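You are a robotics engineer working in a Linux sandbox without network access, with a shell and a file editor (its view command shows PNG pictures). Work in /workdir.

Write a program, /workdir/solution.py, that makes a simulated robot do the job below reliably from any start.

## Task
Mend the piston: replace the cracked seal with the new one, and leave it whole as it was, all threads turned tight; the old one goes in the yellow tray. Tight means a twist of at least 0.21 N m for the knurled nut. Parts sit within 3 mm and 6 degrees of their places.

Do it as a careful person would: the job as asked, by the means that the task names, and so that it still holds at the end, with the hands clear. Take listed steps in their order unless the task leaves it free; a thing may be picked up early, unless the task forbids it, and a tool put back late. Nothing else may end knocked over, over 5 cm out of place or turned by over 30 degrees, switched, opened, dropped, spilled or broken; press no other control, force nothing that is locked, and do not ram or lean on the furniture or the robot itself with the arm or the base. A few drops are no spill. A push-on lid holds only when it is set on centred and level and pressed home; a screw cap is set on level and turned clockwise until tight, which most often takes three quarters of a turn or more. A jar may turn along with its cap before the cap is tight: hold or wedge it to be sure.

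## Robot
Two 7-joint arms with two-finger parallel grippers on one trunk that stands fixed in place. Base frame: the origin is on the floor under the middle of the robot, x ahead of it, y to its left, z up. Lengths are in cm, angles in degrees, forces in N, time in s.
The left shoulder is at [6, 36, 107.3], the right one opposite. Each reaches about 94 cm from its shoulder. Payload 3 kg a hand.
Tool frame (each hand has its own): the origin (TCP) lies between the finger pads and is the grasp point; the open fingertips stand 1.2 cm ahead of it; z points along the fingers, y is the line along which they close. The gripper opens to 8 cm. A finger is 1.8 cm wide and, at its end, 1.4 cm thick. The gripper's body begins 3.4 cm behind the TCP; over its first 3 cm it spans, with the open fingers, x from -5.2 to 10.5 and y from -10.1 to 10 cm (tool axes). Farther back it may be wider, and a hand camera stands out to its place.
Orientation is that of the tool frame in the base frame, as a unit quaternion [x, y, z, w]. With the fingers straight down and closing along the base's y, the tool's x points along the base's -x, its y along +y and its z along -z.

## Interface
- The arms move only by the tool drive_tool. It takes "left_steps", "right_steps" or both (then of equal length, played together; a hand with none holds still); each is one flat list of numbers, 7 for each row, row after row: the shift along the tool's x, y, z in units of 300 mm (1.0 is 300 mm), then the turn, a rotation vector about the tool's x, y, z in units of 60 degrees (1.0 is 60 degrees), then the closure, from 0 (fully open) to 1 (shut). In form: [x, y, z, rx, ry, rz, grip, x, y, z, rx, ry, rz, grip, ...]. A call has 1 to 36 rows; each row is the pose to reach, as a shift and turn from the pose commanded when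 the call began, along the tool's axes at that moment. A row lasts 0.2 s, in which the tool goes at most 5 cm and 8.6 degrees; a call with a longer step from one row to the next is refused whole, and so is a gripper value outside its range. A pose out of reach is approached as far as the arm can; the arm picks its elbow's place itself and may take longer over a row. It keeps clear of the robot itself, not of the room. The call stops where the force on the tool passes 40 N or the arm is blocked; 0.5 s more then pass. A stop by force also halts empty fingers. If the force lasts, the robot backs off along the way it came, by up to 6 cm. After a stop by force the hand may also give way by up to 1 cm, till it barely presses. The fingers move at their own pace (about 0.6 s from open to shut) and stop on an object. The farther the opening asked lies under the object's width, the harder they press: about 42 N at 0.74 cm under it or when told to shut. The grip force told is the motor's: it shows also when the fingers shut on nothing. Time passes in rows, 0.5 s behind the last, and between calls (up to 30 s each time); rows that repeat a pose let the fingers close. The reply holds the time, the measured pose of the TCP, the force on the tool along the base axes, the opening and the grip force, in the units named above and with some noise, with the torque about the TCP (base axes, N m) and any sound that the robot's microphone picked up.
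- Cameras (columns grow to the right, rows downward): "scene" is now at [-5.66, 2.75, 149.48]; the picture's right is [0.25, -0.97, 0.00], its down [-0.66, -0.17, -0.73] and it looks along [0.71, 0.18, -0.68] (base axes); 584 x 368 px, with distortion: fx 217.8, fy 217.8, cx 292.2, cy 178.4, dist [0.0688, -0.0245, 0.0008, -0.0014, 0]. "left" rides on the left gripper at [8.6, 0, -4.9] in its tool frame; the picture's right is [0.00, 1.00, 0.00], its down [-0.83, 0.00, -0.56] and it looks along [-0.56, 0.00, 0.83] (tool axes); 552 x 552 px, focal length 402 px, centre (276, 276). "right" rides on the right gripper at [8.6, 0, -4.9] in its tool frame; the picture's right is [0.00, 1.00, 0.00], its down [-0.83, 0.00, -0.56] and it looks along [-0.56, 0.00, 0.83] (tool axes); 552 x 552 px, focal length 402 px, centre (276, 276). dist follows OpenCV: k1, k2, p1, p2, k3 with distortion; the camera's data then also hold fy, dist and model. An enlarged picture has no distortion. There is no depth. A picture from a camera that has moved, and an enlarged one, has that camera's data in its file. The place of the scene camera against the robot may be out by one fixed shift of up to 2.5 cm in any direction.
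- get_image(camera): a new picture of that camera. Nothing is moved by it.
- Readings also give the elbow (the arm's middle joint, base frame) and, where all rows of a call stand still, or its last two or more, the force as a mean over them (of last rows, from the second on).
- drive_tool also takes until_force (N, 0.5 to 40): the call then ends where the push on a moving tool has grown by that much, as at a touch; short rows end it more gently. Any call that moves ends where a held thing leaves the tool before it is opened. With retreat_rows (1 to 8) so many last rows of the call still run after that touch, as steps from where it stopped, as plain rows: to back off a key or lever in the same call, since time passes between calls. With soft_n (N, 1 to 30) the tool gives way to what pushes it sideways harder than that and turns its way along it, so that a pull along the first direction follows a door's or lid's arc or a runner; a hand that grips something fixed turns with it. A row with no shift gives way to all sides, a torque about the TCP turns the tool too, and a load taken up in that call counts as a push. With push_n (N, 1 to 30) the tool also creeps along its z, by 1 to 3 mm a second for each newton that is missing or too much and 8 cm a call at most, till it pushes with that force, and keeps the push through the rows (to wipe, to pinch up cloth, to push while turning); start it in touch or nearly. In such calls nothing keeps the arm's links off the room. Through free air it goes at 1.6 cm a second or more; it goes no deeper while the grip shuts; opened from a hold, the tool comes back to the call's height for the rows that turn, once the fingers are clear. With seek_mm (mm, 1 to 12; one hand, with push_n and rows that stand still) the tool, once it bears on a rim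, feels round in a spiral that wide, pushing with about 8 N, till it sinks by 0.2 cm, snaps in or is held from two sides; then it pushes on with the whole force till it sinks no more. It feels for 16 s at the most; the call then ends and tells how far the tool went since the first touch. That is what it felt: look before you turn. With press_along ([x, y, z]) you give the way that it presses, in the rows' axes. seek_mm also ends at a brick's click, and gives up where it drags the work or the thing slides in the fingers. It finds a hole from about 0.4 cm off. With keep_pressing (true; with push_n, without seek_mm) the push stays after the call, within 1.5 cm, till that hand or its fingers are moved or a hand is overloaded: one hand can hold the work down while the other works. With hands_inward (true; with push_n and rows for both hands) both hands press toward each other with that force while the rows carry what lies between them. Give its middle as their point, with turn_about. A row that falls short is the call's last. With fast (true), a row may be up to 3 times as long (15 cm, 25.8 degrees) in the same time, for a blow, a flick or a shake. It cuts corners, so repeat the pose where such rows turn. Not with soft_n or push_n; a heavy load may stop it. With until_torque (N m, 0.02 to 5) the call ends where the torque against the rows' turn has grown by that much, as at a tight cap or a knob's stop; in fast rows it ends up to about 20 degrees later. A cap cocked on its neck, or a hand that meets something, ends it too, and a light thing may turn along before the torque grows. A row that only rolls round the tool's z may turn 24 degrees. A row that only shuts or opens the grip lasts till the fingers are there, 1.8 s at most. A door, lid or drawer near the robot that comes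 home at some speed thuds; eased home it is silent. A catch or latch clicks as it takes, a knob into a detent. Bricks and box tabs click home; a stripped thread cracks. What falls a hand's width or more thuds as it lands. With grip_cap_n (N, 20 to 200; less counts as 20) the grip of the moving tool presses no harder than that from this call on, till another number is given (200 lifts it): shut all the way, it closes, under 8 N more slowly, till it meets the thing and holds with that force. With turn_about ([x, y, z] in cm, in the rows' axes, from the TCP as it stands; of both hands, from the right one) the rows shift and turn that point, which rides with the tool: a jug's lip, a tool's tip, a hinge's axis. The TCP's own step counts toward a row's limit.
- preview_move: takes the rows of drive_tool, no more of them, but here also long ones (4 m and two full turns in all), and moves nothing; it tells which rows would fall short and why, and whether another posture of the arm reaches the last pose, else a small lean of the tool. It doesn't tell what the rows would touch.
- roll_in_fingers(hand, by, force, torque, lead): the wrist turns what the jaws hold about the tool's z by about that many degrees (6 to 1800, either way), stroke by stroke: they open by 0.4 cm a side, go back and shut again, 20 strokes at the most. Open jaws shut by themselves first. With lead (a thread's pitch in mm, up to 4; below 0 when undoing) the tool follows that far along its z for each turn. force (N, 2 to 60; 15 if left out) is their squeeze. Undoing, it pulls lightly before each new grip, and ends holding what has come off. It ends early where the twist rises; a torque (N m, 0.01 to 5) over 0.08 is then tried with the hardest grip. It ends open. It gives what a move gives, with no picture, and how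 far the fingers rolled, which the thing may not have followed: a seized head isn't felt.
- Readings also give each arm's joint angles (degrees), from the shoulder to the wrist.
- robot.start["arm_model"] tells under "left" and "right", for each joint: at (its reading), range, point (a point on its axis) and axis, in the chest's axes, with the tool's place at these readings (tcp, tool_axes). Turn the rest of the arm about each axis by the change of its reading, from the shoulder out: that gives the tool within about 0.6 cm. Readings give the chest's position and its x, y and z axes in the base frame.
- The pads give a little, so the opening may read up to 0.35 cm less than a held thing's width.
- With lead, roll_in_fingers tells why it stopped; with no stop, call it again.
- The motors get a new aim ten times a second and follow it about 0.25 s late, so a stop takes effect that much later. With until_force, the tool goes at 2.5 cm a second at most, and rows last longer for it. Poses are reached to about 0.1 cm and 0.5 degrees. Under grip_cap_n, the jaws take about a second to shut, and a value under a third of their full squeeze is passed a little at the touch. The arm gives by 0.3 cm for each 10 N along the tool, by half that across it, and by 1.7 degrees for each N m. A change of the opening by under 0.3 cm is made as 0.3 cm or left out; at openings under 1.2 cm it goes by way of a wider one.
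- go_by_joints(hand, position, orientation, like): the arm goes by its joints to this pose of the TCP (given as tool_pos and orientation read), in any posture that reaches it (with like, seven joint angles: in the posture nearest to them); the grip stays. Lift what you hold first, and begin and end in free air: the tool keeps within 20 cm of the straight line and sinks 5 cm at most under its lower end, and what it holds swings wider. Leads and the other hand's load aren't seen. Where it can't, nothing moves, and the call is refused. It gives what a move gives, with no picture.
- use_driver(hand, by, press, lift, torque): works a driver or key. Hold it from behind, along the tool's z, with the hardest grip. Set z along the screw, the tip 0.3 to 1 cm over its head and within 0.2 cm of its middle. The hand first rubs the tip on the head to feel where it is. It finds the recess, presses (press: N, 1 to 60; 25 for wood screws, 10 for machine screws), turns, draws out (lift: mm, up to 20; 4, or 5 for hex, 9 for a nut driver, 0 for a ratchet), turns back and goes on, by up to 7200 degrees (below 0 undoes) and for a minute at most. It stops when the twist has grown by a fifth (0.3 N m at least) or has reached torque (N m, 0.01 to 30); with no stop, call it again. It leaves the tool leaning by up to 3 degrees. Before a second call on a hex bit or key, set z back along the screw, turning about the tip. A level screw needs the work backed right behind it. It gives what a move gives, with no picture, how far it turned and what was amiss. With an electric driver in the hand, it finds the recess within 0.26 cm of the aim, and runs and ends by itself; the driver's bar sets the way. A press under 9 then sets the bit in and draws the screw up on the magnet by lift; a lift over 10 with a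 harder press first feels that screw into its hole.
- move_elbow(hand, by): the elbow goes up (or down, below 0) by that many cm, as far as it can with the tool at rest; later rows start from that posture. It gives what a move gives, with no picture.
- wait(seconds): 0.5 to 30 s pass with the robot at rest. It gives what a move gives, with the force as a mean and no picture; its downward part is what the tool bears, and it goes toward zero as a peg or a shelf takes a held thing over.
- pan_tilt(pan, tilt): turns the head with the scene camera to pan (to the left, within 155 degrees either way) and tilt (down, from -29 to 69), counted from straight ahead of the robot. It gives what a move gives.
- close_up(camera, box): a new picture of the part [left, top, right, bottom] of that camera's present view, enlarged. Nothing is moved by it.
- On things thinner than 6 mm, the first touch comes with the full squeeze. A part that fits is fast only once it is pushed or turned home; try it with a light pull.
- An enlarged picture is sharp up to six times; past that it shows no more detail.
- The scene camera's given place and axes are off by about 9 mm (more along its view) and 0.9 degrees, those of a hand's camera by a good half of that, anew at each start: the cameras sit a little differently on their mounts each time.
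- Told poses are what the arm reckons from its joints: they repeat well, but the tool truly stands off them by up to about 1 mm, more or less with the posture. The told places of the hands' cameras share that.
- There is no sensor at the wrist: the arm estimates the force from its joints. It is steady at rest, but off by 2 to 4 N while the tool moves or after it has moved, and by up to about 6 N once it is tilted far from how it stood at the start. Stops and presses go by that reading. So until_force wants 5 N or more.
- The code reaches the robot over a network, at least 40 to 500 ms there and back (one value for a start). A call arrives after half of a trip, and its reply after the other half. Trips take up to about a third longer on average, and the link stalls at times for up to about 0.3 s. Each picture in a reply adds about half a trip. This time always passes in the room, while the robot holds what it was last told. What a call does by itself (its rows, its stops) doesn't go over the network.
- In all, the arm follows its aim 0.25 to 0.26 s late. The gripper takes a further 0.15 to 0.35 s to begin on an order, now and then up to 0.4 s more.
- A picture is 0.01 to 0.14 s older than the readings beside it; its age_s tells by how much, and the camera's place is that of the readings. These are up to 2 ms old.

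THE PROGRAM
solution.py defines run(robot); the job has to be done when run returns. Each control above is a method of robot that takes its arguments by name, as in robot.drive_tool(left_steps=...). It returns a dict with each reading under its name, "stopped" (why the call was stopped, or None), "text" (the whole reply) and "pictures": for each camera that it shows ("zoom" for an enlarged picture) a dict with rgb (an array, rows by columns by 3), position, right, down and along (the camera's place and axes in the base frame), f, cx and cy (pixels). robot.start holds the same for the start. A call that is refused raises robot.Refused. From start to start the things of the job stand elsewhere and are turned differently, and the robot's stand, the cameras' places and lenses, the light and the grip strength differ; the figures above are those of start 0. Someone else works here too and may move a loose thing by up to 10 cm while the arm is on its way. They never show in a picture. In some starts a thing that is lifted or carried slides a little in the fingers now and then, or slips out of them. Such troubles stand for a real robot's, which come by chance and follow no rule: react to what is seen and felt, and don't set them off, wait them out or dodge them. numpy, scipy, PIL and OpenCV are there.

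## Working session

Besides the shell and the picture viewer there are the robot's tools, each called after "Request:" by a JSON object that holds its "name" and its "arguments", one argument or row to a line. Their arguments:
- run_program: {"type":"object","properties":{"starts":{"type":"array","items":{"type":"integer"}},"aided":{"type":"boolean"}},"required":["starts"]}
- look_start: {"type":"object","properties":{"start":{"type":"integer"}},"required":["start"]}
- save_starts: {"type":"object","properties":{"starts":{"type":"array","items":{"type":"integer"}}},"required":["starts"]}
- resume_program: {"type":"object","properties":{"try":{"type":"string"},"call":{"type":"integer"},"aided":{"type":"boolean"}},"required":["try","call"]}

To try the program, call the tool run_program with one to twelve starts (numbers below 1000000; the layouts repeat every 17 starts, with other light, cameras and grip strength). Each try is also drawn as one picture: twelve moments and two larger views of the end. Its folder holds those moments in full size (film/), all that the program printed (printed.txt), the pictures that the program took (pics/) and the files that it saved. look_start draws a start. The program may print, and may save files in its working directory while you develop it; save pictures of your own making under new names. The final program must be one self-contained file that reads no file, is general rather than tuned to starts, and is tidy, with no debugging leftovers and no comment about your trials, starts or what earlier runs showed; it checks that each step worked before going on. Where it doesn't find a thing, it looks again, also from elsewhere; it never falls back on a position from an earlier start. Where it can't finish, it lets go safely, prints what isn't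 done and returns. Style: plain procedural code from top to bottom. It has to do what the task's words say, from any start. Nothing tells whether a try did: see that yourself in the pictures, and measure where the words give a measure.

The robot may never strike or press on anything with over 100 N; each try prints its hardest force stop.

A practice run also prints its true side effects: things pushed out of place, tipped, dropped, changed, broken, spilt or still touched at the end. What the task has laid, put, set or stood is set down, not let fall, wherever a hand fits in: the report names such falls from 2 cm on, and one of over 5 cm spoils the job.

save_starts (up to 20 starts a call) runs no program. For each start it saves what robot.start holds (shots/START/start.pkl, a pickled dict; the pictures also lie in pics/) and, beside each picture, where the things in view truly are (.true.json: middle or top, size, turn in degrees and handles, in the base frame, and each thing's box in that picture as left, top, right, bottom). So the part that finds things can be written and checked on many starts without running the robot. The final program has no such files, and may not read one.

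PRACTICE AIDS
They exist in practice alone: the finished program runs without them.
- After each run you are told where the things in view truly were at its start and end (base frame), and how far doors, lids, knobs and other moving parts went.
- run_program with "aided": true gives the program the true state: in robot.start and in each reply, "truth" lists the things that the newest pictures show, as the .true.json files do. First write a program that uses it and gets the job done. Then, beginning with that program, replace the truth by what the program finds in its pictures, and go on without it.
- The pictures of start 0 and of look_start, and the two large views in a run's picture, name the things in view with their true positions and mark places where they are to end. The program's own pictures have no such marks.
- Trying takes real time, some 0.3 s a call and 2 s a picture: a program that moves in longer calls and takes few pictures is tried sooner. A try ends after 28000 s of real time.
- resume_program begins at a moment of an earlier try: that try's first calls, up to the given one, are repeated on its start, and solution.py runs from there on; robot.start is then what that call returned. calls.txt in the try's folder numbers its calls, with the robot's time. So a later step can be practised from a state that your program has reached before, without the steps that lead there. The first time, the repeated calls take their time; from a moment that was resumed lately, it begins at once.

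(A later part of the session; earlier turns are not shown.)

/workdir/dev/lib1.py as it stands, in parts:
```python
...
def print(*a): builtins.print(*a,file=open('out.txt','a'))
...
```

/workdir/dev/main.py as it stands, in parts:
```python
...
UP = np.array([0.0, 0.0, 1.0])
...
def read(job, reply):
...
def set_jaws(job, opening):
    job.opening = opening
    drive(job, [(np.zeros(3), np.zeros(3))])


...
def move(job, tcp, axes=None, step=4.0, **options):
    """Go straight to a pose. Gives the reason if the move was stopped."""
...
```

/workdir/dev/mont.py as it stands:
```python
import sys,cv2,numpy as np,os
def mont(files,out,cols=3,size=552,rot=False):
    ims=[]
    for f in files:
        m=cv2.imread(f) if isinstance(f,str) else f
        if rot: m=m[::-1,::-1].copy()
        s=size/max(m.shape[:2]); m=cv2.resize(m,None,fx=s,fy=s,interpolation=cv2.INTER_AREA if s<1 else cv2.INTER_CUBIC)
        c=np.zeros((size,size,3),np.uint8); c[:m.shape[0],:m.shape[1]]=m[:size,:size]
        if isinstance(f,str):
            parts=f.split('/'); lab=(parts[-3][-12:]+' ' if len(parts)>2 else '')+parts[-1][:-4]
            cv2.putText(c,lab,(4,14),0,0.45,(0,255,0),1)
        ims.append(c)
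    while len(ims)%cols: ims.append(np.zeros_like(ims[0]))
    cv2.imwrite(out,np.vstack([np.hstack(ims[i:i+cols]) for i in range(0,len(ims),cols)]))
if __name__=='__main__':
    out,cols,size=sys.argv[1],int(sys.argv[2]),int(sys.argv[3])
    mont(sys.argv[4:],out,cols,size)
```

```bash
cd /workdir; sed -n 820,1250p dev/main.py
```

```text
        job.mistaken = [] if found else job.mistaken + [place]
        if found and lower(job, found.base + grasp + 3.5 * UP, axes) < 0.3:
            found = measure(job, part, found.base, 1.0)
            if found:
                tcp = found.base + grasp + abs(0.9 * axes[2, 0]) * UP - FINGERTIP * (1 + axes[2, 2]) * UP
                settle(job, tcp + 2.0 * UP, axes)
                if lower(job, tcp, axes) < 0.4:
                    set_jaws(job, part.squeeze)
                    job.grasp = job.axes.T @ (found.base - job.tcp)
                    job.points = others
                    dbg(job, "gripped", part.name, job.tcp, job.reply[job.hand + "_gripper_width"], job.reply[job.hand + "_finger_force"], dbg_news(job))  #DBG
                    if holds(job, part):
                        rise(job)
                        if holds(job, part):
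                            job.held = part
                            return True
                    set_jaws(job, part.opening)
    rise(job)
    job.views = []
    return False


def let_go(job, opening):
    set_jaws(job, opening)
    job.held = None
    rise(job)


def set_down(job, part, place, axes, opening):
    """Lower the held part onto the surface at place. Gives whether the hand is rid of it."""
    left = lower(job, place - part.grasp * axes[:, 2], axes, beyond=0.5)
    dbg(job, "set down", part.name, job.tcp, left, dbg_news(job))  #DBG
    if left > 1.5 and holds(job, part):
        rise(job)
        return False
    let_go(job, opening)
    return True


def set_aside(job, part):
    """Put the held part on a free spot of the table. Gives whether it is then seen there."""
    for _ in range(5):
        spot, axes = free_spot(job, part)
        hover(job, spot, axes)
        if not holds(job, part):
            let_go(job, part.opening)
            job.views = []
            return False
        job.points = np.vstack([job.points, spot + circle(part.width / 2, 1.2, 16)])
        free = bare_radius(picture(job), spot) > part.width / 2 + 1.5
        dbg(job, "free", free)  #DBG
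        if free and set_down(job, part, spot, axes, part.opening):
            found = measure(job, part, spot, 1.5)
            if found:
                job.left_at[part.name] = at_height(found.base, job.table)
            else:
                job.views = []
            return found is not None
    raise Unfinished("the %s could not be set down" % part.name)


def on_piston(job, part):
    """Where a part is seen on the piston, seated or not; None if two views do not show it."""
    swing = np.clip(swing_of(job, job.axes), -60, 60)
    for turn in (0, -np.copysign(50, swing)):
        hover(job, job.piston, tool_axes(job.heading + swing + turn))
        found = measure(job, part, job.piston + (part.seat + 0.5) * UP, 1.2)
        if (found and level_distance(found.base, job.piston) < 1.3
                and found.base[2] > job.piston[2] + part.seat - 0.3):
            return found
    return None


def seated(job, part, found, tolerance=0.15):
    return (found is not None and level_distance(found.base, job.piston) < 0.2 and found.degrees < 4
            and abs(found.base[2] - job.piston[2] - part.seat) < tolerance)


def grip_on_piston(job, part, base, depth=0.0):
    """Take hold of a part on the piston, depth lower than usual. Gives whether it is held."""
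    tcp, axes = base + (part.grasp - depth) * UP, job.axes
    job.opening = part.opening
    settle(job, at_height(tcp, job.piston[2] + PISTON_TOP + 1.5), axes)
    if lower(job, tcp, axes) < 0.3:
        set_jaws(job, part.squeeze)
        job.grasp = job.axes.T @ (base - job.tcp)
        if holds(job, part):
            job.held = part
            return True
    let_go(job, part.opening)
    return False


def draw_off(job, part):
    """Lift the held part straight off the stud. Gives whether it is still held."""
    for _ in range(4):
        if not move(job, job.piston + HOVER * UP, step=0.5, until_force=20):
            break
    dbg(job, "drawn off", part.name, job.tcp, job.reply[job.hand + "_gripper_width"], job.reply[job.hand + "_finger_force"], dbg_news(job))  #DBG
    if job.tcp[2] > job.piston[2] + HOVER - 0.5 and holds(job, part):
        return True
    let_go(job, part.opening)
    job.views = []
    return False


def unscrew_nut(job, base):
    """Turn the nut until a light pull lifts it. The hand ends holding it."""
    start, height = tool_axes(job.heading - SWING), base[2] + NUT.grasp
    job.opening = NUT.opening
    hover(job, job.piston, start)
    for stroke in range(30):
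        settle(job, at_height(job.piston, height), start, tolerance=0.12)
        set_jaws(job, NUT.squeeze)
        if not holds(job, NUT):
            break
        roll(job, -2 * SWING)
        height = min(height + PITCH * 2 * SWING / 360, job.piston[2] + STUD_TOP + NUT.grasp - 0.5)
        dbg(job, "unscrew", stroke, job.tcp, job.reply[job.hand + "_elbow"], job.reply[job.hand + "_joint angles"][6], dbg_news(job))  #DBG
        if (height > job.piston[2] + NUT.seat + NUT.grasp + 0.5
                and not move(job, job.tcp + 0.5 * UP, step=0.25, until_force=7)):
            job.held = NUT
            return True
        set_jaws(job, NUT.opening)
        roll(job, 2 * SWING)
    let_go(job, NUT.opening)
    return False


def take_off(job, part):
    """Take the nut or the disc off the piston and set it aside."""
    for _ in range(4):
        found = on_piston(job, part)
        if found is None:
            return
        base = at_height(job.piston, found.base[2])
        if part is NUT:
            gripped = unscrew_nut(job, base)
        else:
            hover(job, job.piston, free_spot(job, part)[1])
            gripped = grip_on_piston(job, part, base)
        if gripped and draw_off(job, part) and set_aside(job, part):
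            return
    raise Unfinished("the %s would not come off" % part.name)


def tray_approach(job, tray):
    """Where in the tray to set the old seal down, in its middle if there is room, and the tool axes."""
    rim = lattice((7.5, 7.5, 0), (0.3, 0.3, 1)).reshape(-1, 3) + tray.floor
    rim = rim[np.abs(over_tray(tray, rim) + 0.15) < 0.15] + (TRAY_RIM - TRAY_FLOOR) * UP
    others = job.points[(over_tray(tray, job.points) > 1) | (job.points[:, 2] > job.table + 3.2)]
    plans = []
    for shift in (0, 2.2, -2.2):
        place = tray.floor + shift * along(tray.heading)
        axes, room = plan_approach(job, place + OLD_SEAL.grasp * UP, OLD_SEAL.width,
                                   np.vstack([others, rim]))
        dbg(job, "tray plan", place, tray.heading, "room", room, None if axes is None else (round(swing_of(job, axes)), round(np.degrees(np.arccos(min(1, -axes[2, 2]))))))  #DBG
        plans.append((room, place, axes))
        if room > 0.3:
            break
    room, place, axes = max(plans, key=lambda plan: plan[0])
    if room < -1.0:
        raise Unfinished("the tray is out of reach")
    return place, axes


def lay_in_tray(job, tray):
    """Carry the held old seal to the tray and set it down. Gives whether it is then seen there."""
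    for _ in range(6):
        place, axes = tray_approach(job, tray)
        hover(job, place, axes)
        if not holds(job, OLD_SEAL):
            let_go(job, OLD_SEAL.opening)
            return False
        seen = find_tray(job, [picture(job)], place)
        dbg(job, "tray seen", seen.floor, seen.heading, seen.score, dbg_news(job))  #DBG
        shift = seen.floor - tray.floor
        turn = abs((seen.heading - tray.heading + 90) % 180 - 90)
        if seen.score < 0.4:
            job.views = []
            tray = locate_tray(job)
        elif np.linalg.norm(shift) > 0.8 or turn > 12:
            job.points = job.points[(over_tray(tray, job.points) > 1)
                                    | (job.points[:, 2] > job.table + 3.2)]
            tray = seen
        elif set_down(job, OLD_SEAL, place + shift, axes, OLD_SEAL.width + 0.6):
            view = picture(job)
            base, score = search_level([view], OLD_SEAL.rings, seen.floor, 4)
            seen = find_tray(job, [view], place)
            dbg(job, "in tray", seen.floor, seen.score, base, score, over_tray(seen, base), dbg_news(job))  #DBG
            return seen.score > 0.4 and score > 0.3 and over_tray(seen, base) < -2.0
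    raise Unfinished("the old seal could not be set down in the tray")


def discard_old_seal(job):
    for _ in range(5):
        tray = locate_tray(job)
        found = on_piston(job, OLD_SEAL)
        if found:
            hover(job, job.piston, tool_axes(heading_to(-tray_approach(job, tray)[1][:, 0])))
            held = grip_on_piston(job, OLD_SEAL, found.base, depth=0.6) and draw_off(job, OLD_SEAL)
        else:
            held = pick_up(job, OLD_SEAL)
        if held and lay_in_tray(job, tray):
            return
        job.views = []
    raise Unfinished("the old seal did not get into the tray")


def centre_held(job, part, height):
    """Level the held part and bring its base onto the piston's axis at a height over its base."""
    found = measure(job, part, job.tcp + job.axes @ job.grasp, 0.8)
    if found is None:
        return None
    job.grasp = job.axes.T @ (found.base - job.tcp)
    axes = found.lean.T @ job.axes if 1.0 < found.degrees < 20 else job.axes
    settle(job, job.piston + height * UP - axes @ job.grasp, axes)
    return axes


def slide_on(job, part):
    """Bring the held part down the stud as far as it goes without turning. Gives whether it did."""
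    hover(job, job.piston, job.axes)
    if not holds(job, part):
        return False
    if part.soft:
        # The seal is squeezed oval until it is around the stud, so it is measured there.
        entry, goal, axes = SPIGOT_TOP, part.seat, job.axes
        settle(job, at_height(job.piston - axes @ job.grasp, job.tcp[2]), axes)
        if lower(job, job.piston + (entry + 1.0) * UP - axes @ job.grasp, axes) > 0.4:
            return False
    else:
        entry, goal = STUD_TOP, STUD_TOP - 0.6 if part is NUT else part.seat
    axes = centre_held(job, part, entry + 0.5)
    if axes is None:
        return False
    tcp = job.piston + goal * UP - axes @ job.grasp
    left = lower(job, tcp, axes, beyond=0.3)
    dbg(job, "slid", part.name, job.tcp, left, dbg_news(job))  #DBG
    if left > 0.3 and holds(job, part):
        drive(job, [(np.zeros(3), np.zeros(3))] * 3, push_n=10, seek_mm=4,
              press_along=(-UP @ job.axes).tolist())
        dbg(job, "sought", part.name, job.tcp, job.tcp[2] - tcp[2], dbg_news(job))  #DBG
        left = lower(job, at_height(job.tcp, tcp[2]), axes, beyond=0.3)
        dbg(job, "slid", part.name, job.tcp, left, dbg_news(job))  #DBG
    return left < 0.3 and holds(job, part)


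def screw_down_nut(job):
    """Run the nut down its thread with a grip so light that it slips once the nut is home."""
    start = tool_axes(job.heading + SWING)
    base, heights = job.tcp + job.axes @ job.grasp, [np.inf, np.inf]
    set_jaws(job, NUT.width - 0.3)
    if job.axes[2, 2] < -0.998:
        roll(job, swing_of(job, job.axes) + SWING + 1, until_torque=0.25)
    for stroke in range(30):
        set_jaws(job, NUT.opening)
        job.held = None
        if job.axes[2, 2] < -0.998:
            roll(job, swing_of(job, job.axes) - SWING - 1)
        settle(job, at_height(job.piston, base[2] + NUT.grasp), start, tolerance=0.12)
        found = measure(job, NUT, base, 0.5)
        if found is None or level_distance(found.base, job.piston) > 0.4:
            return False
        base = found.base
        heights.append(base[2])
        if seated(job, NUT, found, tolerance=0.25) and heights[-3] - heights[-1] < 0.07:
            return True
        set_jaws(job, NUT.width - 0.3)
        stopped = roll(job, 2 * SWING, until_torque=0.25)
        dbg(job, "screw", stroke, base[2] - job.piston[2] - NUT.seat, swing_of(job, job.axes), job.reply[job.hand + "_finger_force"], dbg_news(job))  #DBG
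    return False


def twist(job, clockwise):
    """Roll the hand a little, and give the torque against it once it is at rest."""
    roll(job, clockwise)
    return job.reply[job.hand + "_wrist_torque"][2]


def tighten_nut(job):
    """Twist the nut in small steps with the full grip. Gives whether it was felt to be tight."""
    best = 0.0
    for _ in range(3):
        settle(job, job.piston + (NUT.seat + NUT.grasp) * UP, tool_axes(job.heading + 60), 0.1)
        idle = np.mean([twist(job, 3) for _ in range(4)])
        set_jaws(job, NUT.squeeze)
        felt = [0.0] * 3
        while len(felt) < 45 and best < TIGHT:
            felt.append(twist(job, 2) - idle)
            best = max(best, np.mean(felt[-4:]))
        set_jaws(job, NUT.opening)
        dbg(job, "tighten", idle, np.array(felt[3:]), best, dbg_news(job))  #DBG
        if best > 0.85 * TIGHT:
            return True
    return False


def put_on(job, part):
    """Fetch a part and seat it on the piston; the nut is also turned tight."""
    found = None
    for _ in range(6):
        if found:
            held = grip_on_piston(job, part, found.base) and draw_off(job, part)
        else:
            held = pick_up(job, part)
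        if not held:
            continue
        if slide_on(job, part):
            if part is NUT and screw_down_nut(job) and not tighten_nut(job):
                raise Unfinished("the nut is on, but was not felt to be tight")
            let_go(job, part.opening)
        elif holds(job, part):
            rise(job)
            set_aside(job, part)
        else:
            let_go(job, part.opening)
            job.views = []
        found = on_piston(job, part)
        if seated(job, part, found):
            return
    raise Unfinished("the %s could not be seated" % part.name)


def withdraw(job):
    """Set down whatever is still held and take the hand away from the work."""
    if job.piston is None:
        return
    if job.held:
        try:
            rise(job)
            set_aside(job, job.held)
        except Unfinished:
            lower(job, at_height(job.tcp, job.table + FINGERTIP), job.axes)
    let_go(job, max(job.opening, 5.6))
    travel(job, job.tcp + 14 * UP - 12 * along(job.heading), tool_axes(job.heading))


def run(robot):
    job = SimpleNamespace(robot=robot, reply=robot.start, opening=8.0, heading=0.0, piston=None,
                          mount=np.zeros(6), held=None, views=[], left_at={}, mistaken=[])
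    steps = [("find the piston", sight_piston), ("measure the piston", calibrate),
             ("map the table", lambda job: survey(job, job.piston)),
             ("take off the nut", lambda job: take_off(job, NUT)),
             ("take off the crown disc", lambda job: take_off(job, DISC)),
             ("lay the old seal in the tray", discard_old_seal),
             ("fit the new seal", lambda job: put_on(job, NEW_SEAL)),
             ("refit the crown disc", lambda job: put_on(job, DISC)),
             ("refit and tighten the nut", lambda job: put_on(job, NUT))]
    try:
        while steps:
            dbg(job, "==", steps[0][0])  #DBG
            steps[0][1](job)
            steps.pop(0)
        print("Done: the piston has its new seal and is tight; the old seal is in the tray.")
    except (Unfinished, robot.Refused) as trouble:
        print("Stopped: %s. Not done: %s." % (trouble, "; ".join(name for name, _ in steps)))
    try:
        withdraw(job)
    except (Unfinished, robot.Refused) as trouble:
        print("The hand could not be taken clear: %s." % trouble)
    dbg(job, "END", dbg_news(job))  #DBG
```

```bash
cd /workdir; cat dev/log.sh dev/trace.sh dev/build.py; ls runs; dev/log.sh 015 53 240 420 230
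```

```text
#!/bin/bash
# log.sh run start from to
grep -v 'force on the tool changed\|squared' runs/$1_start$2/out.txt | cut -c1-${5:-190} | awk -v a=$3 -v b=$4 '$1>=a && $1<=b'
#!/bin/bash
awk -v a=$3 -v b=$4 '$1>=a && $1<=b' runs/$1_start$2/trace.txt | sed -e 's/el \[[^F]*F/F/' | cut -c1-150
import sys
s=open('/workdir/dev/main.py').read()
if len(sys.argv)>1 and sys.argv[1]=='clean': s=''.join(l for l in s.splitlines(True) if not l.rstrip().endswith('#DBG'))
open('/workdir/solution.py','w').write(s)
002_start0
003_start0
004_start0
005_start0
006_start0
007_start0
007_start10
007_start16
008_start0
009_start0
010_start1
010_start11
010_start13
010_start14
010_start15
010_start2
010_start3
010_start4
010_start5
010_start6
010_start7
010_start8
011_start0
011_start13
011_start3
011_start6
012_start3
013_start1
013_start11
013_start13
013_start14
013_start2
013_start3
013_start4
013_start5
013_start6
013_start7
013_start8
013_start9
014_start2
014_start27
014_start4
014_start5
014_start8
015_start10
015_start12
015_start14
015_start15
015_start16
015_start20
015_start34
015_start35
015_start53
015_start6
015_start71
015_start89
 241.1 in tray [67.58 35.17 74.38] 0.84 [67.83 34.92 74.38] 0.664 -4.402 {'cra': ([67.7, 35.0, 74.9], -45.0, 0), 'tra': ([67.6, 35.2, 74.4], 124.0, None)}
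 241.1 == fit the new seal
 241.1 find new seal [66.58 16.17 73.98] 0.816 
 241.1 pick new seal [66.58 16.17 73.98] room 1.496 (22, 0)
 247.6   fit 15 new seal [66.5  16.17 74.24] off [-0.08  0.    0.26] lean 0.262 q 0.568 
 254.1   fit 16 new seal [66.45 16.16 74.28] off [-0.06 -0.01  0.04] lean 1.175 q 0.0 {'new': ([67.7, 22.9, 74.5], -137.0, 0)}
 271.6 survey [75.33 23.67 81.58] 2465 479 
 271.6 find new seal [67.83 22.92 73.98] 0.805 
 271.6 pick new seal [67.83 22.92 73.98] room 1.293 (29, 17)
 277.1   fit 17 new seal [67.7  22.85 74.27] off [-0.13 -0.06  0.29] lean 0.278 q 0.578 
 283.6   fit 18 new seal [67.71 22.86 74.04] off [ 0.01  0.01 -0.23] lean 0.119 q 0.608 
 289.7     @ [67.72 22.9  75.62] F [-1.1, -0.4, -0.5] Tz 0.06 w 3.37 5.4 ['stopped in row 1 (left hand): the force on the tool passed its limit at 40 N (the readings are from after the stop)'] {'new': ([67.6, 22.9, 74.5], -137.0, 
 289.7 gripped new seal [67.72 22.9  75.62] 3.37 5.4 
 294.7 NOT HELD new seal 3.65 0.1
 310.8 survey [75.33 23.67 81.58] 2362 474 {'new': ([67.6, 23.0, 74.5], -137.0, 0)}
 310.8 find new seal [67.83 22.92 73.98] 0.796 
 310.8 pick new seal [67.83 22.92 73.98] room 1.313 (19, 17)
 314.4   fit 19 new seal [67.61 22.94 74.27] off [-0.22  0.02  0.28] lean 0.406 q 0.554 
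 320.9   fit 20 new seal [67.62 22.95 74.05] off [ 0.01  0.02 -0.22] lean 0.121 q 0.614 
 327.6 gripped new seal [67.62 23.   75.64] 3.56 3.1 {'new': ([67.6, 23.0, 74.5], -138.0, 0)}
 336.1   fit 21 new seal [75.32 23.76 83.45] off [ 0.02  0.08 -0.1 ] lean 1.076 q 0.553 {'new': ([75.3, 23.8, 84.0], -138.0, 1)}
 341.2 slid new seal [75.37 23.62 83.29] 0.011 {'new': ([75.3, 23.7, 82.1], -138.0, 0)}
 345.8   fit 22 new seal [75.37 23.65 81.65] off [ 0.04 -0.01 -0.43] lean 0.221 q 0.557 {'new': ([75.3, 23.6, 82.1], -138.0, 0)}
 345.8 == refit the crown disc
 345.8 pick crown disc [72.09  9.48 73.98] room 2.028 (-61, 0)
 351.2   fit 23 crown disc [72.11  9.57 74.27] off [0.02 0.09 0.29] lean 0.105 q 0.691 
 357.7   fit 24 crown disc [72.13  9.54 74.04] off [ 0.02 -0.03 -0.23] lean 0.039 q 0.693 
 363.9 gripped crown disc [72.14  9.61 75.51] 3.98 44.4 {'bra': ([72.2, 9.5, 74.5], -45.0, 0)}
 368.0   fit 25 crown disc [75.31 23.66 86.6 ] off [ 0.06  0.01 -0.11] lean 0.069 q 0.717 {'bra': ([75.3, 23.6, 87.2], -45.0, 0)}
 373.4 slid crown disc [75.33 23.73 84.11] -0.048 {'bra': ([75.4, 23.7, 83.1], -45.0, 0)}
 377.2   fit 26 crown disc [75.4  23.71 82.67] off [ 0.07  0.04 -0.41] lean 0.146 q 0.684 
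 377.2 == refit and tighten the nut
 377.2 pick nut [79.13 11.89 73.98] room 1.202 (-18, 0)
 381.7   fit 27 nut [79.09 11.77 74.23] off [-0.05 -0.12  0.25] lean 1.543 q 0.458 
 388.2   fit 28 nut [79.1  11.74 73.95] off [ 0.01 -0.03 -0.28] lean 0.41 q 0.591 
 394.7 gripped nut [79.08 11.78 75.5 ] 2.93 42.2 {'knu': ([79.1, 11.8, 74.8], -13.0, 0)}
 396.1     @ [79.03 11.8  81.92] F [-0.4, -1.6, -2.9] Tz 0.01 w 1.98 0.0 ['stopped in row 4 (left hand): the held thing left the tool'] {'knu': ([78.8, 11.2, 74.8], -15.0, 0)}
 400.5 NOT HELD nut 1.98 0.0
 418.2 survey [75.33 23.67 81.58] 2324 513 
 418.2 find nut [78.83 11.17 73.98] 0.567 
 418.2 pick nut [78.83 11.17 73.98] room 0.877 (-8, 0)
```

```bash
cd /workdir; dev/trace.sh 015 53 275 300
```

```text
 275.6 l [75.36 23.69 88.25] sw 29 F [0.1, -1.1, -0.9] T [0.22, -0.05, 0.03] w 5.59 0.1 
 277.1 l [67.74 22.87 88.15] sw 29 F [-1.0, 0.3, -1.6] T [0.08, -0.08, -0.03] w 5.59 0.0 
 281.7 l [67.78 22.88 79.77] sw 28 F [-0.5, -0.4, -2.1] T [0.19, -0.13, 0.1] w 5.59 0.0 
 283.6 l [67.71 22.84 79.14] sw 28 F [-1.3, -0.1, -0.8] T [0.16, -0.24, 0.08] w 5.59 0.0 
 285.2 l [67.74 22.84 77.6 ] sw 29 F [1.2, -0.8, -2.3] T [0.14, 0.14, 0.21] w 5.59 0.1 
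 286.8 l [67.67 22.86 76.34] sw 29 F [-1.2, -0.8, -2.3] T [0.14, -0.24, 0.07] w 5.59 0.0 
 288.6 l [67.74 22.94 75.57] sw 28 F [-0.1, 0.5, -2.5] T [0.09, -0.15, 0.09] w 5.59 0.1 
 289.7 l [67.72 22.9  75.62] sw 28 F [-1.1, -0.4, -0.5] T [0.18, -0.21, 0.06] w 3.37 5.4 stopped in row 1 (left hand): the force on the tool passed i
 292.0 l [67.67 22.92 88.1 ] sw 28 F [1.2, -0.5, -1.1] T [0.19, 0.09, 0.04] w 3.65 0.0 
 293.3 l [67.68 22.92 88.1 ] sw 28 F [1.1, -0.4, -1.2] T [0.19, 0.07, 0.03] w 3.65 0.1 
 294.7 l [67.68 22.92 88.1 ] sw 28 F [1.1, -0.5, -1.1] T [0.19, 0.07, 0.04] w 3.65 0.0 
 295.7 l [67.68 22.92 88.1 ] sw 28 F [1.2, -0.5, -1.2] T [0.19, 0.07, 0.04] w 5.57 0.0 
 297.0 l [63.89 21.64 94.03] sw 28 F [1.0, 1.1, -1.4] T [0.12, 0.07, -0.07] w 5.57 0.0 
 298.6 l [ 55.21  17.47 103.99] sw 52 F [0.3, 0.0, -1.6] T [0.07, 0.06, -0.03] w 5.57 0.0 
```

```bash
cd /workdir; ls runs/015_start53 | head -80; cat runs/015_start53/printed.txt | tail; grep -n "28[0-9]\.\|29[0-5]\." runs/015_start53/calls.txt | cut -c1-260; python dev/mont.py /tmp/m.png 2 552 runs/015_start53/fit017.jpg runs/015_start53/fit018.jpg runs/015_start53/fit019.jpg runs/015_start53/fit020.jpg
```

```text
calls.txt
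film
film.png
fit001.jpg
fit002.jpg
fit003.jpg
fit004.jpg
fit005.jpg
fit006.jpg
fit007.jpg
fit008.jpg
fit009.jpg
fit010.jpg
fit011.jpg
fit012.jpg
fit013.jpg
fit014.jpg
fit015.jpg
fit016.jpg
fit017.jpg
fit018.jpg
fit019.jpg
fit020.jpg
fit021.jpg
fit022.jpg
fit023.jpg
fit024.jpg
fit025.jpg
fit026.jpg
fit027.jpg
fit028.jpg
fit029.jpg
fit030.jpg
fit031.jpg
fit032.jpg
fit033.jpg
fit034.jpg
fit035.jpg
fit036.jpg
fit037.jpg
fit038.jpg
fit039.jpg
fit040.jpg
fit041.jpg
fit042.jpg
fit043.jpg
fit044.jpg
fit045.jpg
out.txt
pics
printed.txt
solution.py
survey1.pkl
survey2.pkl
survey3.pkl
survey4.pkl
trace.txt
Done: the piston has its new seal and is tight; the old seal is in the tray.
180:180 281.7 s drive_tool
181:181 283.6 s drive_tool
182:182 283.7 s close_up
183:183 285.2 s drive_tool
184:184 286.8 s drive_tool
185:185 288.6 s drive_tool
186:186 289.7 s drive_tool
187:187 292.0 s drive_tool
188:188 293.3 s wait
189:189 294.7 s wait
190:190 295.7 s drive_tool
```

View /tmp/m.png

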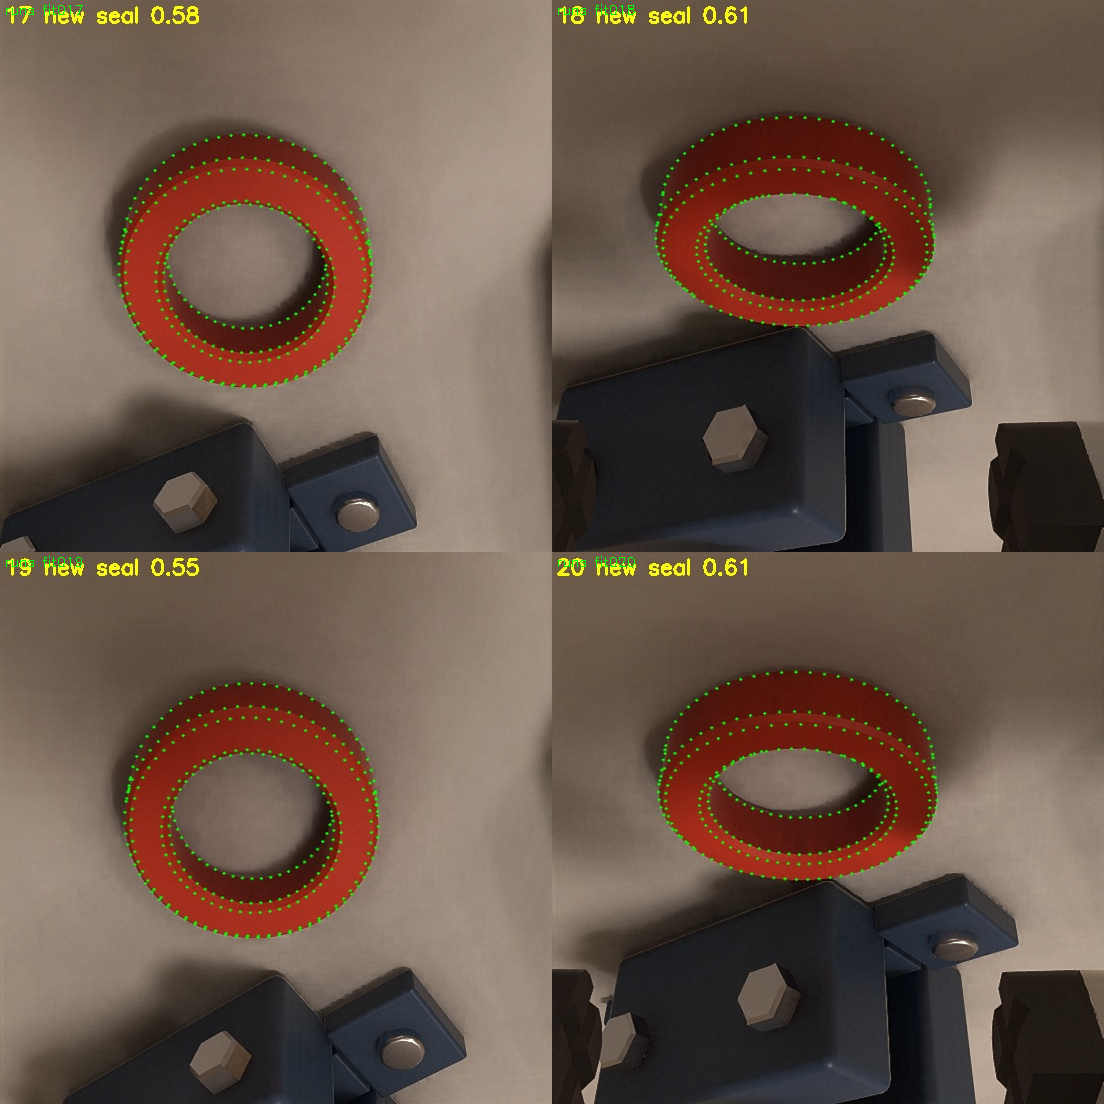

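```bash
cd /workdir; cat > /tmp/exp.py <<'EOF'

def run(robot):
    job = SimpleNamespace(robot=robot, reply=robot.start, opening=5.6, heading=0.0, piston=None,
                          mount=np.zeros(6), held=None, views=[], left_at={}, mistaken=[], loud=1)
    job.hand="left"; read(job, robot.start)
    for w in (5.2,4.8,4.4,4.0,3.55):
        set_jaws(job,w)
        print(w, job.tcp, job.reply["left_ft_force"], job.reply["left_gripper_width"], job.reply["left_finger_force"], job.reply["stopped"])
        read(job, robot.wait(seconds=0.6))
        print("   ", job.tcp, job.reply["left_ft_force"], job.reply["left_gripper_width"], job.reply["left_finger_force"], job.reply["stopped"])
    robot.get_image(camera="left")
    set_jaws(job,5.6)
    z=job.tcp.copy()
    for k in range(6):
        move(job, z-0.08*(k+1)*UP, step=0.1)
        read(job, robot.wait(seconds=0.6))
        print("down", job.tcp, job.reply["left_ft_force"])
    robot.get_image(camera="left")
EOF
cat dev/main.py /tmp/exp.py > solution.py
```

```text
(no output)
```

Request:
{"name": "resume_program", "arguments": {
  "try": "015_start53",
  "call": 185,
  "aided": true
}}

```text
start 53: the program crashed; ended at 289 s after 0 calls; force stops 0; side effects: none; picture: runs/016_start53/film.png
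truly, at the start (base frame, cm): new seal middle [66.5, 16.2, 74.5], turned -137.0 degrees; brass crown disc middle [75.3, 23.7, 83.1], turned -45.0 degrees; knurled nut middle [75.3, 23.7, 84.4], turned -45.0 degrees; cracked seal middle [75.3, 23.7, 82.1], turned -45.0 degrees; tray top [67.4, 35.0, 74.4], turned 124.0 degrees; walnut tamper grip middle [53.0, 37.5, 75.8], turned -45.0 degrees; brass pommel middle [50.1, 31.7, 74.9], turned -45.0 degrees; blue levelling collar middle [59.3, 42.3, 74.5], turned -45.0 degrees; yellow tray middle [67.4, 35.0, 75.1], turned 124.0 degrees
truly, at the end (base frame, cm): new seal middle [67.7, 22.9, 74.5], turned -137.0 degrees; brass crown disc middle [72.1, 9.5, 74.5], turned -45.0 degrees; knurled nut middle [79.1, 11.7, 74.8], turned -13.0 degrees; cracked seal middle [67.7, 35.0, 74.9], turned -45.0 degrees; tray top [67.6, 35.2, 74.4], turned 124.0 degrees; yellow tray middle [67.6, 35.2, 75.1], turned 124.0 degrees; brass pommel middle [50.1, 31.7, 74.9], turned -45.0 degrees; walnut tamper grip middle [53.0, 37.5, 75.8], turned -45.0 degrees; blue levelling collar middle [59.3, 42.3, 74.5], turned -45.0 degrees; tamping disc middle [65.2, 48.6, 77.7], turned -45.0 degrees; door middle [47.5, -54.6, 99.9], turned to 0.0 degrees (shut 0.0, open 100.0); leaflet middle [96.1, 40.2, 87.3], turned -39.0 degrees
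truly, parts that move: door turns from 0 (shut) to 100 (open) degrees: 0 at the start, 0 to 0 on the way, 0 at the end
Traceback (most recent call last):
  File "solution.py", line 1186, in run
    job.hand="left"; read(job, robot.start)
                     ~~~~^^^^^^^^^^^^^^^^^^
  File "solution.py", line 445, in read
    np.set_printoptions(precision=2, suppress=True, linewidth=200); builtins.print("%6.1f" % reply["clock"], job.hand[0], job.tcp, "sw %.0f" % swing_of(job, job.axes), "el", reply[job.hand + "_elbow"], reply[job.hand + "_joint angles"], "F", reply[job.hand + "_ft_force"], "T", reply[job.hand + "_wrist_torque"], "w", reply[job.hand + "_gripper_width"], reply[job.hand + "_finger_force"], (reply["stopped"] or "")[:60], file=open("trace.txt", "a"))  #DBG
                                                                                                                                               ~~~~~~~~^^^^^^^^^^^^^^^
  File "solution.py", line 435, in swing_of
    lowest = -180 - 45 * np.sign(job.shoulder[1])
                                 ^^^^^^^^^^^^
AttributeError: 'types.SimpleNamespace' object has no attribute 'shoulder'
```

```bash
cd /workdir; sed -i 's/job.hand="left"; read(job, robot.start)/job.hand="left"; job.shoulder=np.array([6,36,107.3]); job.heading=-10.0; read(job, robot.start)/' /tmp/exp.py; cat dev/main.py /tmp/exp.py > solution.py
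```

```text
(no output)
```

Request:
{"name": "resume_program", "arguments": {
  "try": "015_start53",
  "call": 185,
  "aided": true
}}

```text
start 53: the program ran to its end; ended at 318 s after 25 calls; force stops 1, the hardest at 40 N; side effects: none; picture: runs/017_start53/film.png
truly, at the start (base frame, cm): new seal middle [66.5, 16.2, 74.5], turned -137.0 degrees; brass crown disc middle [75.3, 23.7, 83.1], turned -45.0 degrees; knurled nut middle [75.3, 23.7, 84.4], turned -45.0 degrees; cracked seal middle [75.3, 23.7, 82.1], turned -45.0 degrees; tray top [67.4, 35.0, 74.4], turned 124.0 degrees; walnut tamper grip middle [53.0, 37.5, 75.8], turned -45.0 degrees; brass pommel middle [50.1, 31.7, 74.9], turned -45.0 degrees; blue levelling collar middle [59.3, 42.3, 74.5], turned -45.0 degrees; yellow tray middle [67.4, 35.0, 75.1], turned 124.0 degrees
truly, at the end (base frame, cm): new seal middle [67.6, 22.9, 74.5], turned -137.0 degrees; brass crown disc middle [72.1, 9.5, 74.5], turned -45.0 degrees; knurled nut middle [79.1, 11.7, 74.8], turned -13.0 degrees; cracked seal middle [67.7, 35.0, 74.9], turned -45.0 degrees; yellow tray middle [67.6, 35.2, 75.1], turned 124.0 degrees; brass pommel middle [50.1, 31.7, 74.9], turned -45.0 degrees; walnut tamper grip middle [53.0, 37.5, 75.8], turned -45.0 degrees; blue levelling collar middle [59.3, 42.3, 74.5], turned -45.0 degrees; tamping disc middle [65.2, 48.6, 77.7], turned -45.0 degrees; door middle [47.5, -54.6, 99.9], turned to 0.0 degrees (shut 0.0, open 100.0); leaflet middle [96.1, 40.2, 87.3], turned -39.0 degrees
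truly, parts that move: door turns from 0 (shut) to 100 (open) degrees: 0 at the start, 0 to 0 on the way, 0 at the end
5.2 [67.76 22.89 75.57] [-0.2, 0.5, -2.4] 5.17 0.2 None
    [67.76 22.89 75.57] [-0.2, 0.5, -2.5] 5.17 0.0 None
4.8 [67.76 22.89 75.57] [-0.1, 0.5, -2.4] 4.77 0.1 None
    [67.76 22.89 75.57] [-0.2, 0.6, -2.4] 4.77 0.2 None
4.4 [67.76 22.89 75.58] [0.1, 0.4, -2.5] 4.4 0.6 None
    [67.76 22.89 75.58] [0.2, 0.5, -2.5] 4.4 0.8 None
4.0 [67.75 22.89 75.6 ] [-0.3, -0.1, -1.5] 3.85 2.5 stopped in row 1 (left hand): the force on the tool passed its limit at 40 N (the readings are from after the stop); the commanded pose is now the measured one
    [67.75 22.89 75.6 ] [-0.4, 0.1, -1.3] 3.85 1.9 None
3.55 [67.74 22.88 75.62] [-0.8, -1.5, -1.7] 3.43 4.8 None
    [67.75 22.88 75.62] [-0.9, -1.4, -1.9] 3.43 4.2 None
down [67.75 22.88 75.52] [-0.8, -1.5, -1.9]
down [67.75 22.88 75.52] [-0.7, -1.4, -1.9]
down [67.74 22.89 75.39] [0.3, -1.4, 0.8]
down [67.74 22.89 75.39] [-0.7, -0.8, 3.3]
down [67.74 22.88 75.39] [-1.6, -0.6, 5.2]
down [67.74 22.88 75.39] [-3.9, 0.1, 11.2]
```

```bash
cd /workdir; dev/log.sh 015 16 280 520 220
```

```text
 283.4   fit 16 new seal [63.18 21.35 74.05] off [ 0.01 -0.02 -0.18] lean 0.151 q 0.602 
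 290.9 gripped new seal [63.22 21.34 75.4 ] 3.67 3.0 {'new': ([63.2, 21.3, 74.5], -79.0, 0)}
 291.9     @ [63.15 21.37 76.98] F [1.1, 0.5, 0.2] Tz 0.01 w 3.53 0.1 ['stopped in row 1 (left hand): the held thing left the tool'] 
 297.1 NOT HELD new seal 3.53 0.1
 316.5 survey [68.22 30.74 81.64] 1788 280 
 316.5 find new seal [63.22 21.24 74.04] 0.798 
 316.5 pick new seal [63.22 21.24 74.04] room 2.209 (50, 0)
 322.4   fit 17 new seal [63.24 21.28 74.24] off [0.02 0.04 0.19] lean 0.098 q 0.583 
 329.6   fit 18 new seal [63.24 21.26 74.03] off [ 0.   -0.02 -0.21] lean 0.187 q 0.604 
 338.0     @ [63.19 21.2  75.47] F [0.7, 0.5, 0.6] Tz 0.1 w 3.53 3.3 ['stopped in row 1 (left hand): the held thing left the tool'] {'new': ([63.3, 21.2, 74.5], -78.0, 0)}
 338.0 gripped new seal [63.19 21.2  75.47] 3.53 3.3 
 339.1     @ [63.16 21.26 78.18] F [0.3, 1.0, -0.4] Tz -0.01 w 3.57 3.0 ['stopped in row 2 (left hand): the held thing left the tool'] {'new': ([63.2, 21.3, 77.2], -78.0, 0)}
 351.0   fit 19 new seal [68.27 30.68 83.57] off [ 0.05 -0.08 -0.08] lean 0.246 q 0.439 {'new': ([68.3, 30.7, 84.1], -78.0, 0)}
 356.5 slid new seal [68.12 30.76 83.04] -0.124 {'new': ([68.2, 30.8, 82.1], -78.0, 0)}
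 360.5   fit 20 new seal [68.25 30.78 81.68] off [ 0.02  0.04 -0.46] lean 0.203 q 0.555 
 360.5 == refit the crown disc
 360.5 pick crown disc [60.8  38.29 74.04] room 1.824 (-43, 0)
 366.6   fit 21 crown disc [60.8  38.29 74.28] off [-0.   -0.    0.23] lean 0.132 q 0.65 
 373.6   fit 22 crown disc [60.79 38.26 74.03] off [-0.01 -0.02 -0.24] lean 0.098 q 0.677 
 381.2 gripped crown disc [60.77 38.26 75.41] 3.88 34.8 
 385.4   fit 23 crown disc [68.26 30.77 86.81] off [-0.02  0.05 -0.06] lean 0.093 q 0.658 {'bra': ([68.3, 30.8, 87.4], -47.0, 0)}
 395.2 slid crown disc [68.2  30.73 84.54] 0.462 
 400.6     @ [68.27 30.74 84.5 ] F [-1.8, 0.3, 2.3] Tz -0.04 w 3.85 33.1 ['the left tool went since the first touch: [0.08, -0.01, -0.02]', 'stopped in row 3 (left hand): it sank and bears again, or is held from two side
 400.6 sought crown disc [68.27 30.74 84.5 ] 0.422 
 402.0 slid crown disc [68.27 30.74 84.5 ] 0.422 
 403.4 spot [70.81 20.56 74.04] 4.4 1.144 -28.794
 405.8 free True
 416.7 set down crown disc [70.81 20.6  75.91] 0.466 
 420.3   fit 24 crown disc [70.81 20.58 74.28] off [0.   0.02 0.23] lean 0.143 q 0.635 
 422.7   fit 25 crown disc [67.73 31.02 82.26] off [-0.5   0.28 -0.88] lean 0.181 q 0.194 
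 426.9   fit 26 crown disc [67.71 30.55 82.24] off [-0.52 -0.19 -0.91] lean 0.219 q 0.235 
 426.9 pick crown disc [70.81 20.58 74.04] room 1.144 (-29, 0)
 431.9   fit 27 crown disc [70.8  20.62 74.28] off [-0.01  0.04  0.24] lean 0.113 q 0.641 
 439.2   fit 28 crown disc [70.8  20.58 74.06] off [ 0.   -0.04 -0.22] lean 0.196 q 0.688 
 446.3 gripped crown disc [70.82 20.61 75.49] 3.88 34.8 {'bra': ([70.8, 20.6, 74.5], -34.0, 0)}
 448.0     @ [70.77 20.63 83.88] F [1.0, 1.0, -0.3] Tz 0.01 w 3.22 0.1 ['stopped in row 5 (left hand): the held thing left the tool'] {'bra': ([70.9, 20.7, 74.5], -32.0, 0)}
 452.7 NOT HELD crown disc 3.22 0.0
 471.9 survey [68.22 30.74 81.64] 1823 287 
 471.9 find crown disc [70.97 20.74 74.04] 0.611 
 471.9 pick crown disc [70.97 20.74 74.04] room 1.637 (-29, 12)
 479.8   fit 29 crown disc [70.84 20.73 74.34] off [-0.14 -0.01  0.29] lean 0.135 q 0.636 
 486.9   fit 30 crown disc [70.81 20.74 74.07] off [-0.02  0.   -0.27] lean 0.105 q 0.668 
 494.0 gripped crown disc [70.8  20.74 75.67] 3.88 34.9 {'bra': ([70.8, 20.7, 74.5], -32.0, 0)}
 498.5   fit 31 crown disc [68.17 30.72 86.55] off [-0.03 -0.04 -0.12] lean 0.377 q 0.61 {'bra': ([68.2, 30.7, 87.1], -32.0, 1)}
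 504.9 slid crown disc [68.24 30.75 84.3 ] -0.061 
 509.1   fit 32 crown disc [68.24 30.73 82.66] off [ 0.01 -0.01 -0.49] lean 0.041 q 0.667 {'bra': ([68.3, 30.7, 83.1], -32.0, 0)}
 509.1 == refit and tighten the nut
 509.1 pick nut [57.96 31.69 74.04] room 1.825 (0, 0)
 513.4   fit 33 nut [57.87 31.71 74.2 ] off [-0.09  0.03  0.16] lean 0.485 q 0.552 
```

```bash
cd /workdir; dev/log.sh 015 71 0 420 200 | grep -v "unscrew\|cal " | head -60; cat dev/t22.py; ls runs/015_start71
```

```text
   0.0 == find the piston
   0.0 scene [246.2  175.23] [ 69.5 -19.   81.6] 0.344
   7.5 sight [ 70.   -21.75  81.6 ] 0.395 [ 68.74 -21.8   83.18] 0.669 [166. 160. 158.]
   7.5 == measure the piston
  42.8 mount [ 70.05 -21.44  81.78] [-0.08  0.08  1.47] [-0.41  0.22 -0.08] 0.588 {'new': ([63.5, -15.9, 74.5], 161.0, 0), 'bra': ([70.0, -21.5, 83.1], -90.0, 0), 'knu': ([70.0, -21.5, 84.4], -90.0, 0
  50.5 touch [ 70.05 -21.39  86.45] -0.131
  50.5 mount [ 70.05 -21.44  81.66] [-0.08  0.01  1.58] [-0.41  0.22 -0.08] 0.579 
  51.9 == map the table
  73.1 survey [ 70.05 -21.44  81.66] 2226 322 
  73.1 == take off the nut
  76.0   fit 10 nut [ 70.08 -21.45  83.6 ] off [ 0.03 -0.01 -0.56] lean 0.138 q 0.695 
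 198.6 drawn off nut [ 70.06 -21.39  88.26] 2.84 29.9 {'knu': ([70.0, -21.3, 87.6], -67.0, 0)}
 198.6 spot [ 74.82 -12.09  74.06] 5.45 1.306 86.406
 200.9 free True
 211.4 set down nut [ 74.8  -12.1   75.53] -0.076 
 215.5   fit 11 nut [ 74.91 -12.01  74.27] off [0.09 0.07 0.22] lean 1.375 q 0.562 
 215.5 == take off the crown disc
 221.7   fit 12 crown disc [ 70.04 -21.48  82.67] off [-0.01 -0.04 -0.48] lean 0.219 q 0.746 
 221.7 spot [ 69.5  -10.95  74.06] 4.292 0.62 38.768
 245.7 survey [ 70.05 -21.44  81.66] 2077 304 
 267.7 survey [ 72.98 -11.88  81.66] 2144 447 
 290.2 survey [ 67.12 -31.    81.66] 1923 250 
 295.2 END 
import sys, pickle, json, glob, re, os
sys.path.insert(0,'dev')
import main
from main import *
from PIL import Image
np.set_printoptions(precision=2,suppress=True)
true={1:(76,-36.9,-77),2:(67.4,35,124),3:(61.7,-30.4,-118),4:(66.3,36.9,101),5:(70.8,-32.2,-87),6:(83.2,8.7,-42),7:(81.5,20.4,-54),8:(76.7,-36.9,-113),9:(77.5,11.1,-69),11:(60.7,-33.4,-84),13:(78.1,9.1,-44),14:(84.1,14.2,31)}
def rep(t,T): return "(%.1f %.1f %d s%.2f)"%(t.floor[0]-T[0],t.floor[1]-T[1],(t.heading-T[2]-90+90)%180-90,t.score)
for s,T in true.items():
    run='runs/013_start%d'%s
    d=pickle.load(open(run+'/survey1.pkl','rb'))
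    job=SimpleNamespace(table=d['table'])
    views=[SimpleNamespace(cache={},**w) for vs in d['views'] for w in vs]
    out=[rep(find_tray(job,views,d['piston']),T)]
    m=[l for l in open(run+'/out.txt') if ' mount [' in l][-1]
    g=re.findall(r'\[(.*?)\]',m); mount=np.r_[np.array(g[1].split(),float),np.radians(np.array(g[2].split(),float))]
    for f in sorted(glob.glob(run+'/pics/*t.png'))[2:]:
        p=json.load(open(f[:-3]+'json'))
        if p['position'][2]<95 and np.hypot(p['position'][0]-T[0],p['position'][1]-T[1])<11 and len(out)<5:
            p['rgb']=np.array(Image.open(f).convert('RGB'))
            out.append(os.path.basename(f)[:3]+rep(find_tray(job,[make_view(p,views[0].white,mount)],np.r_[T[:2],0]),T))
    print(s,*out)
calls.txt
film
film.png
fit001.jpg
fit002.jpg
fit003.jpg
fit004.jpg
fit005.jpg
fit006.jpg
fit007.jpg
fit008.jpg
fit009.jpg
fit010.jpg
fit011.jpg
fit012.jpg
out.txt
pics
printed.txt
solution.py
survey1.pkl
survey2.pkl
survey3.pkl
survey4.pkl
trace.txt
```

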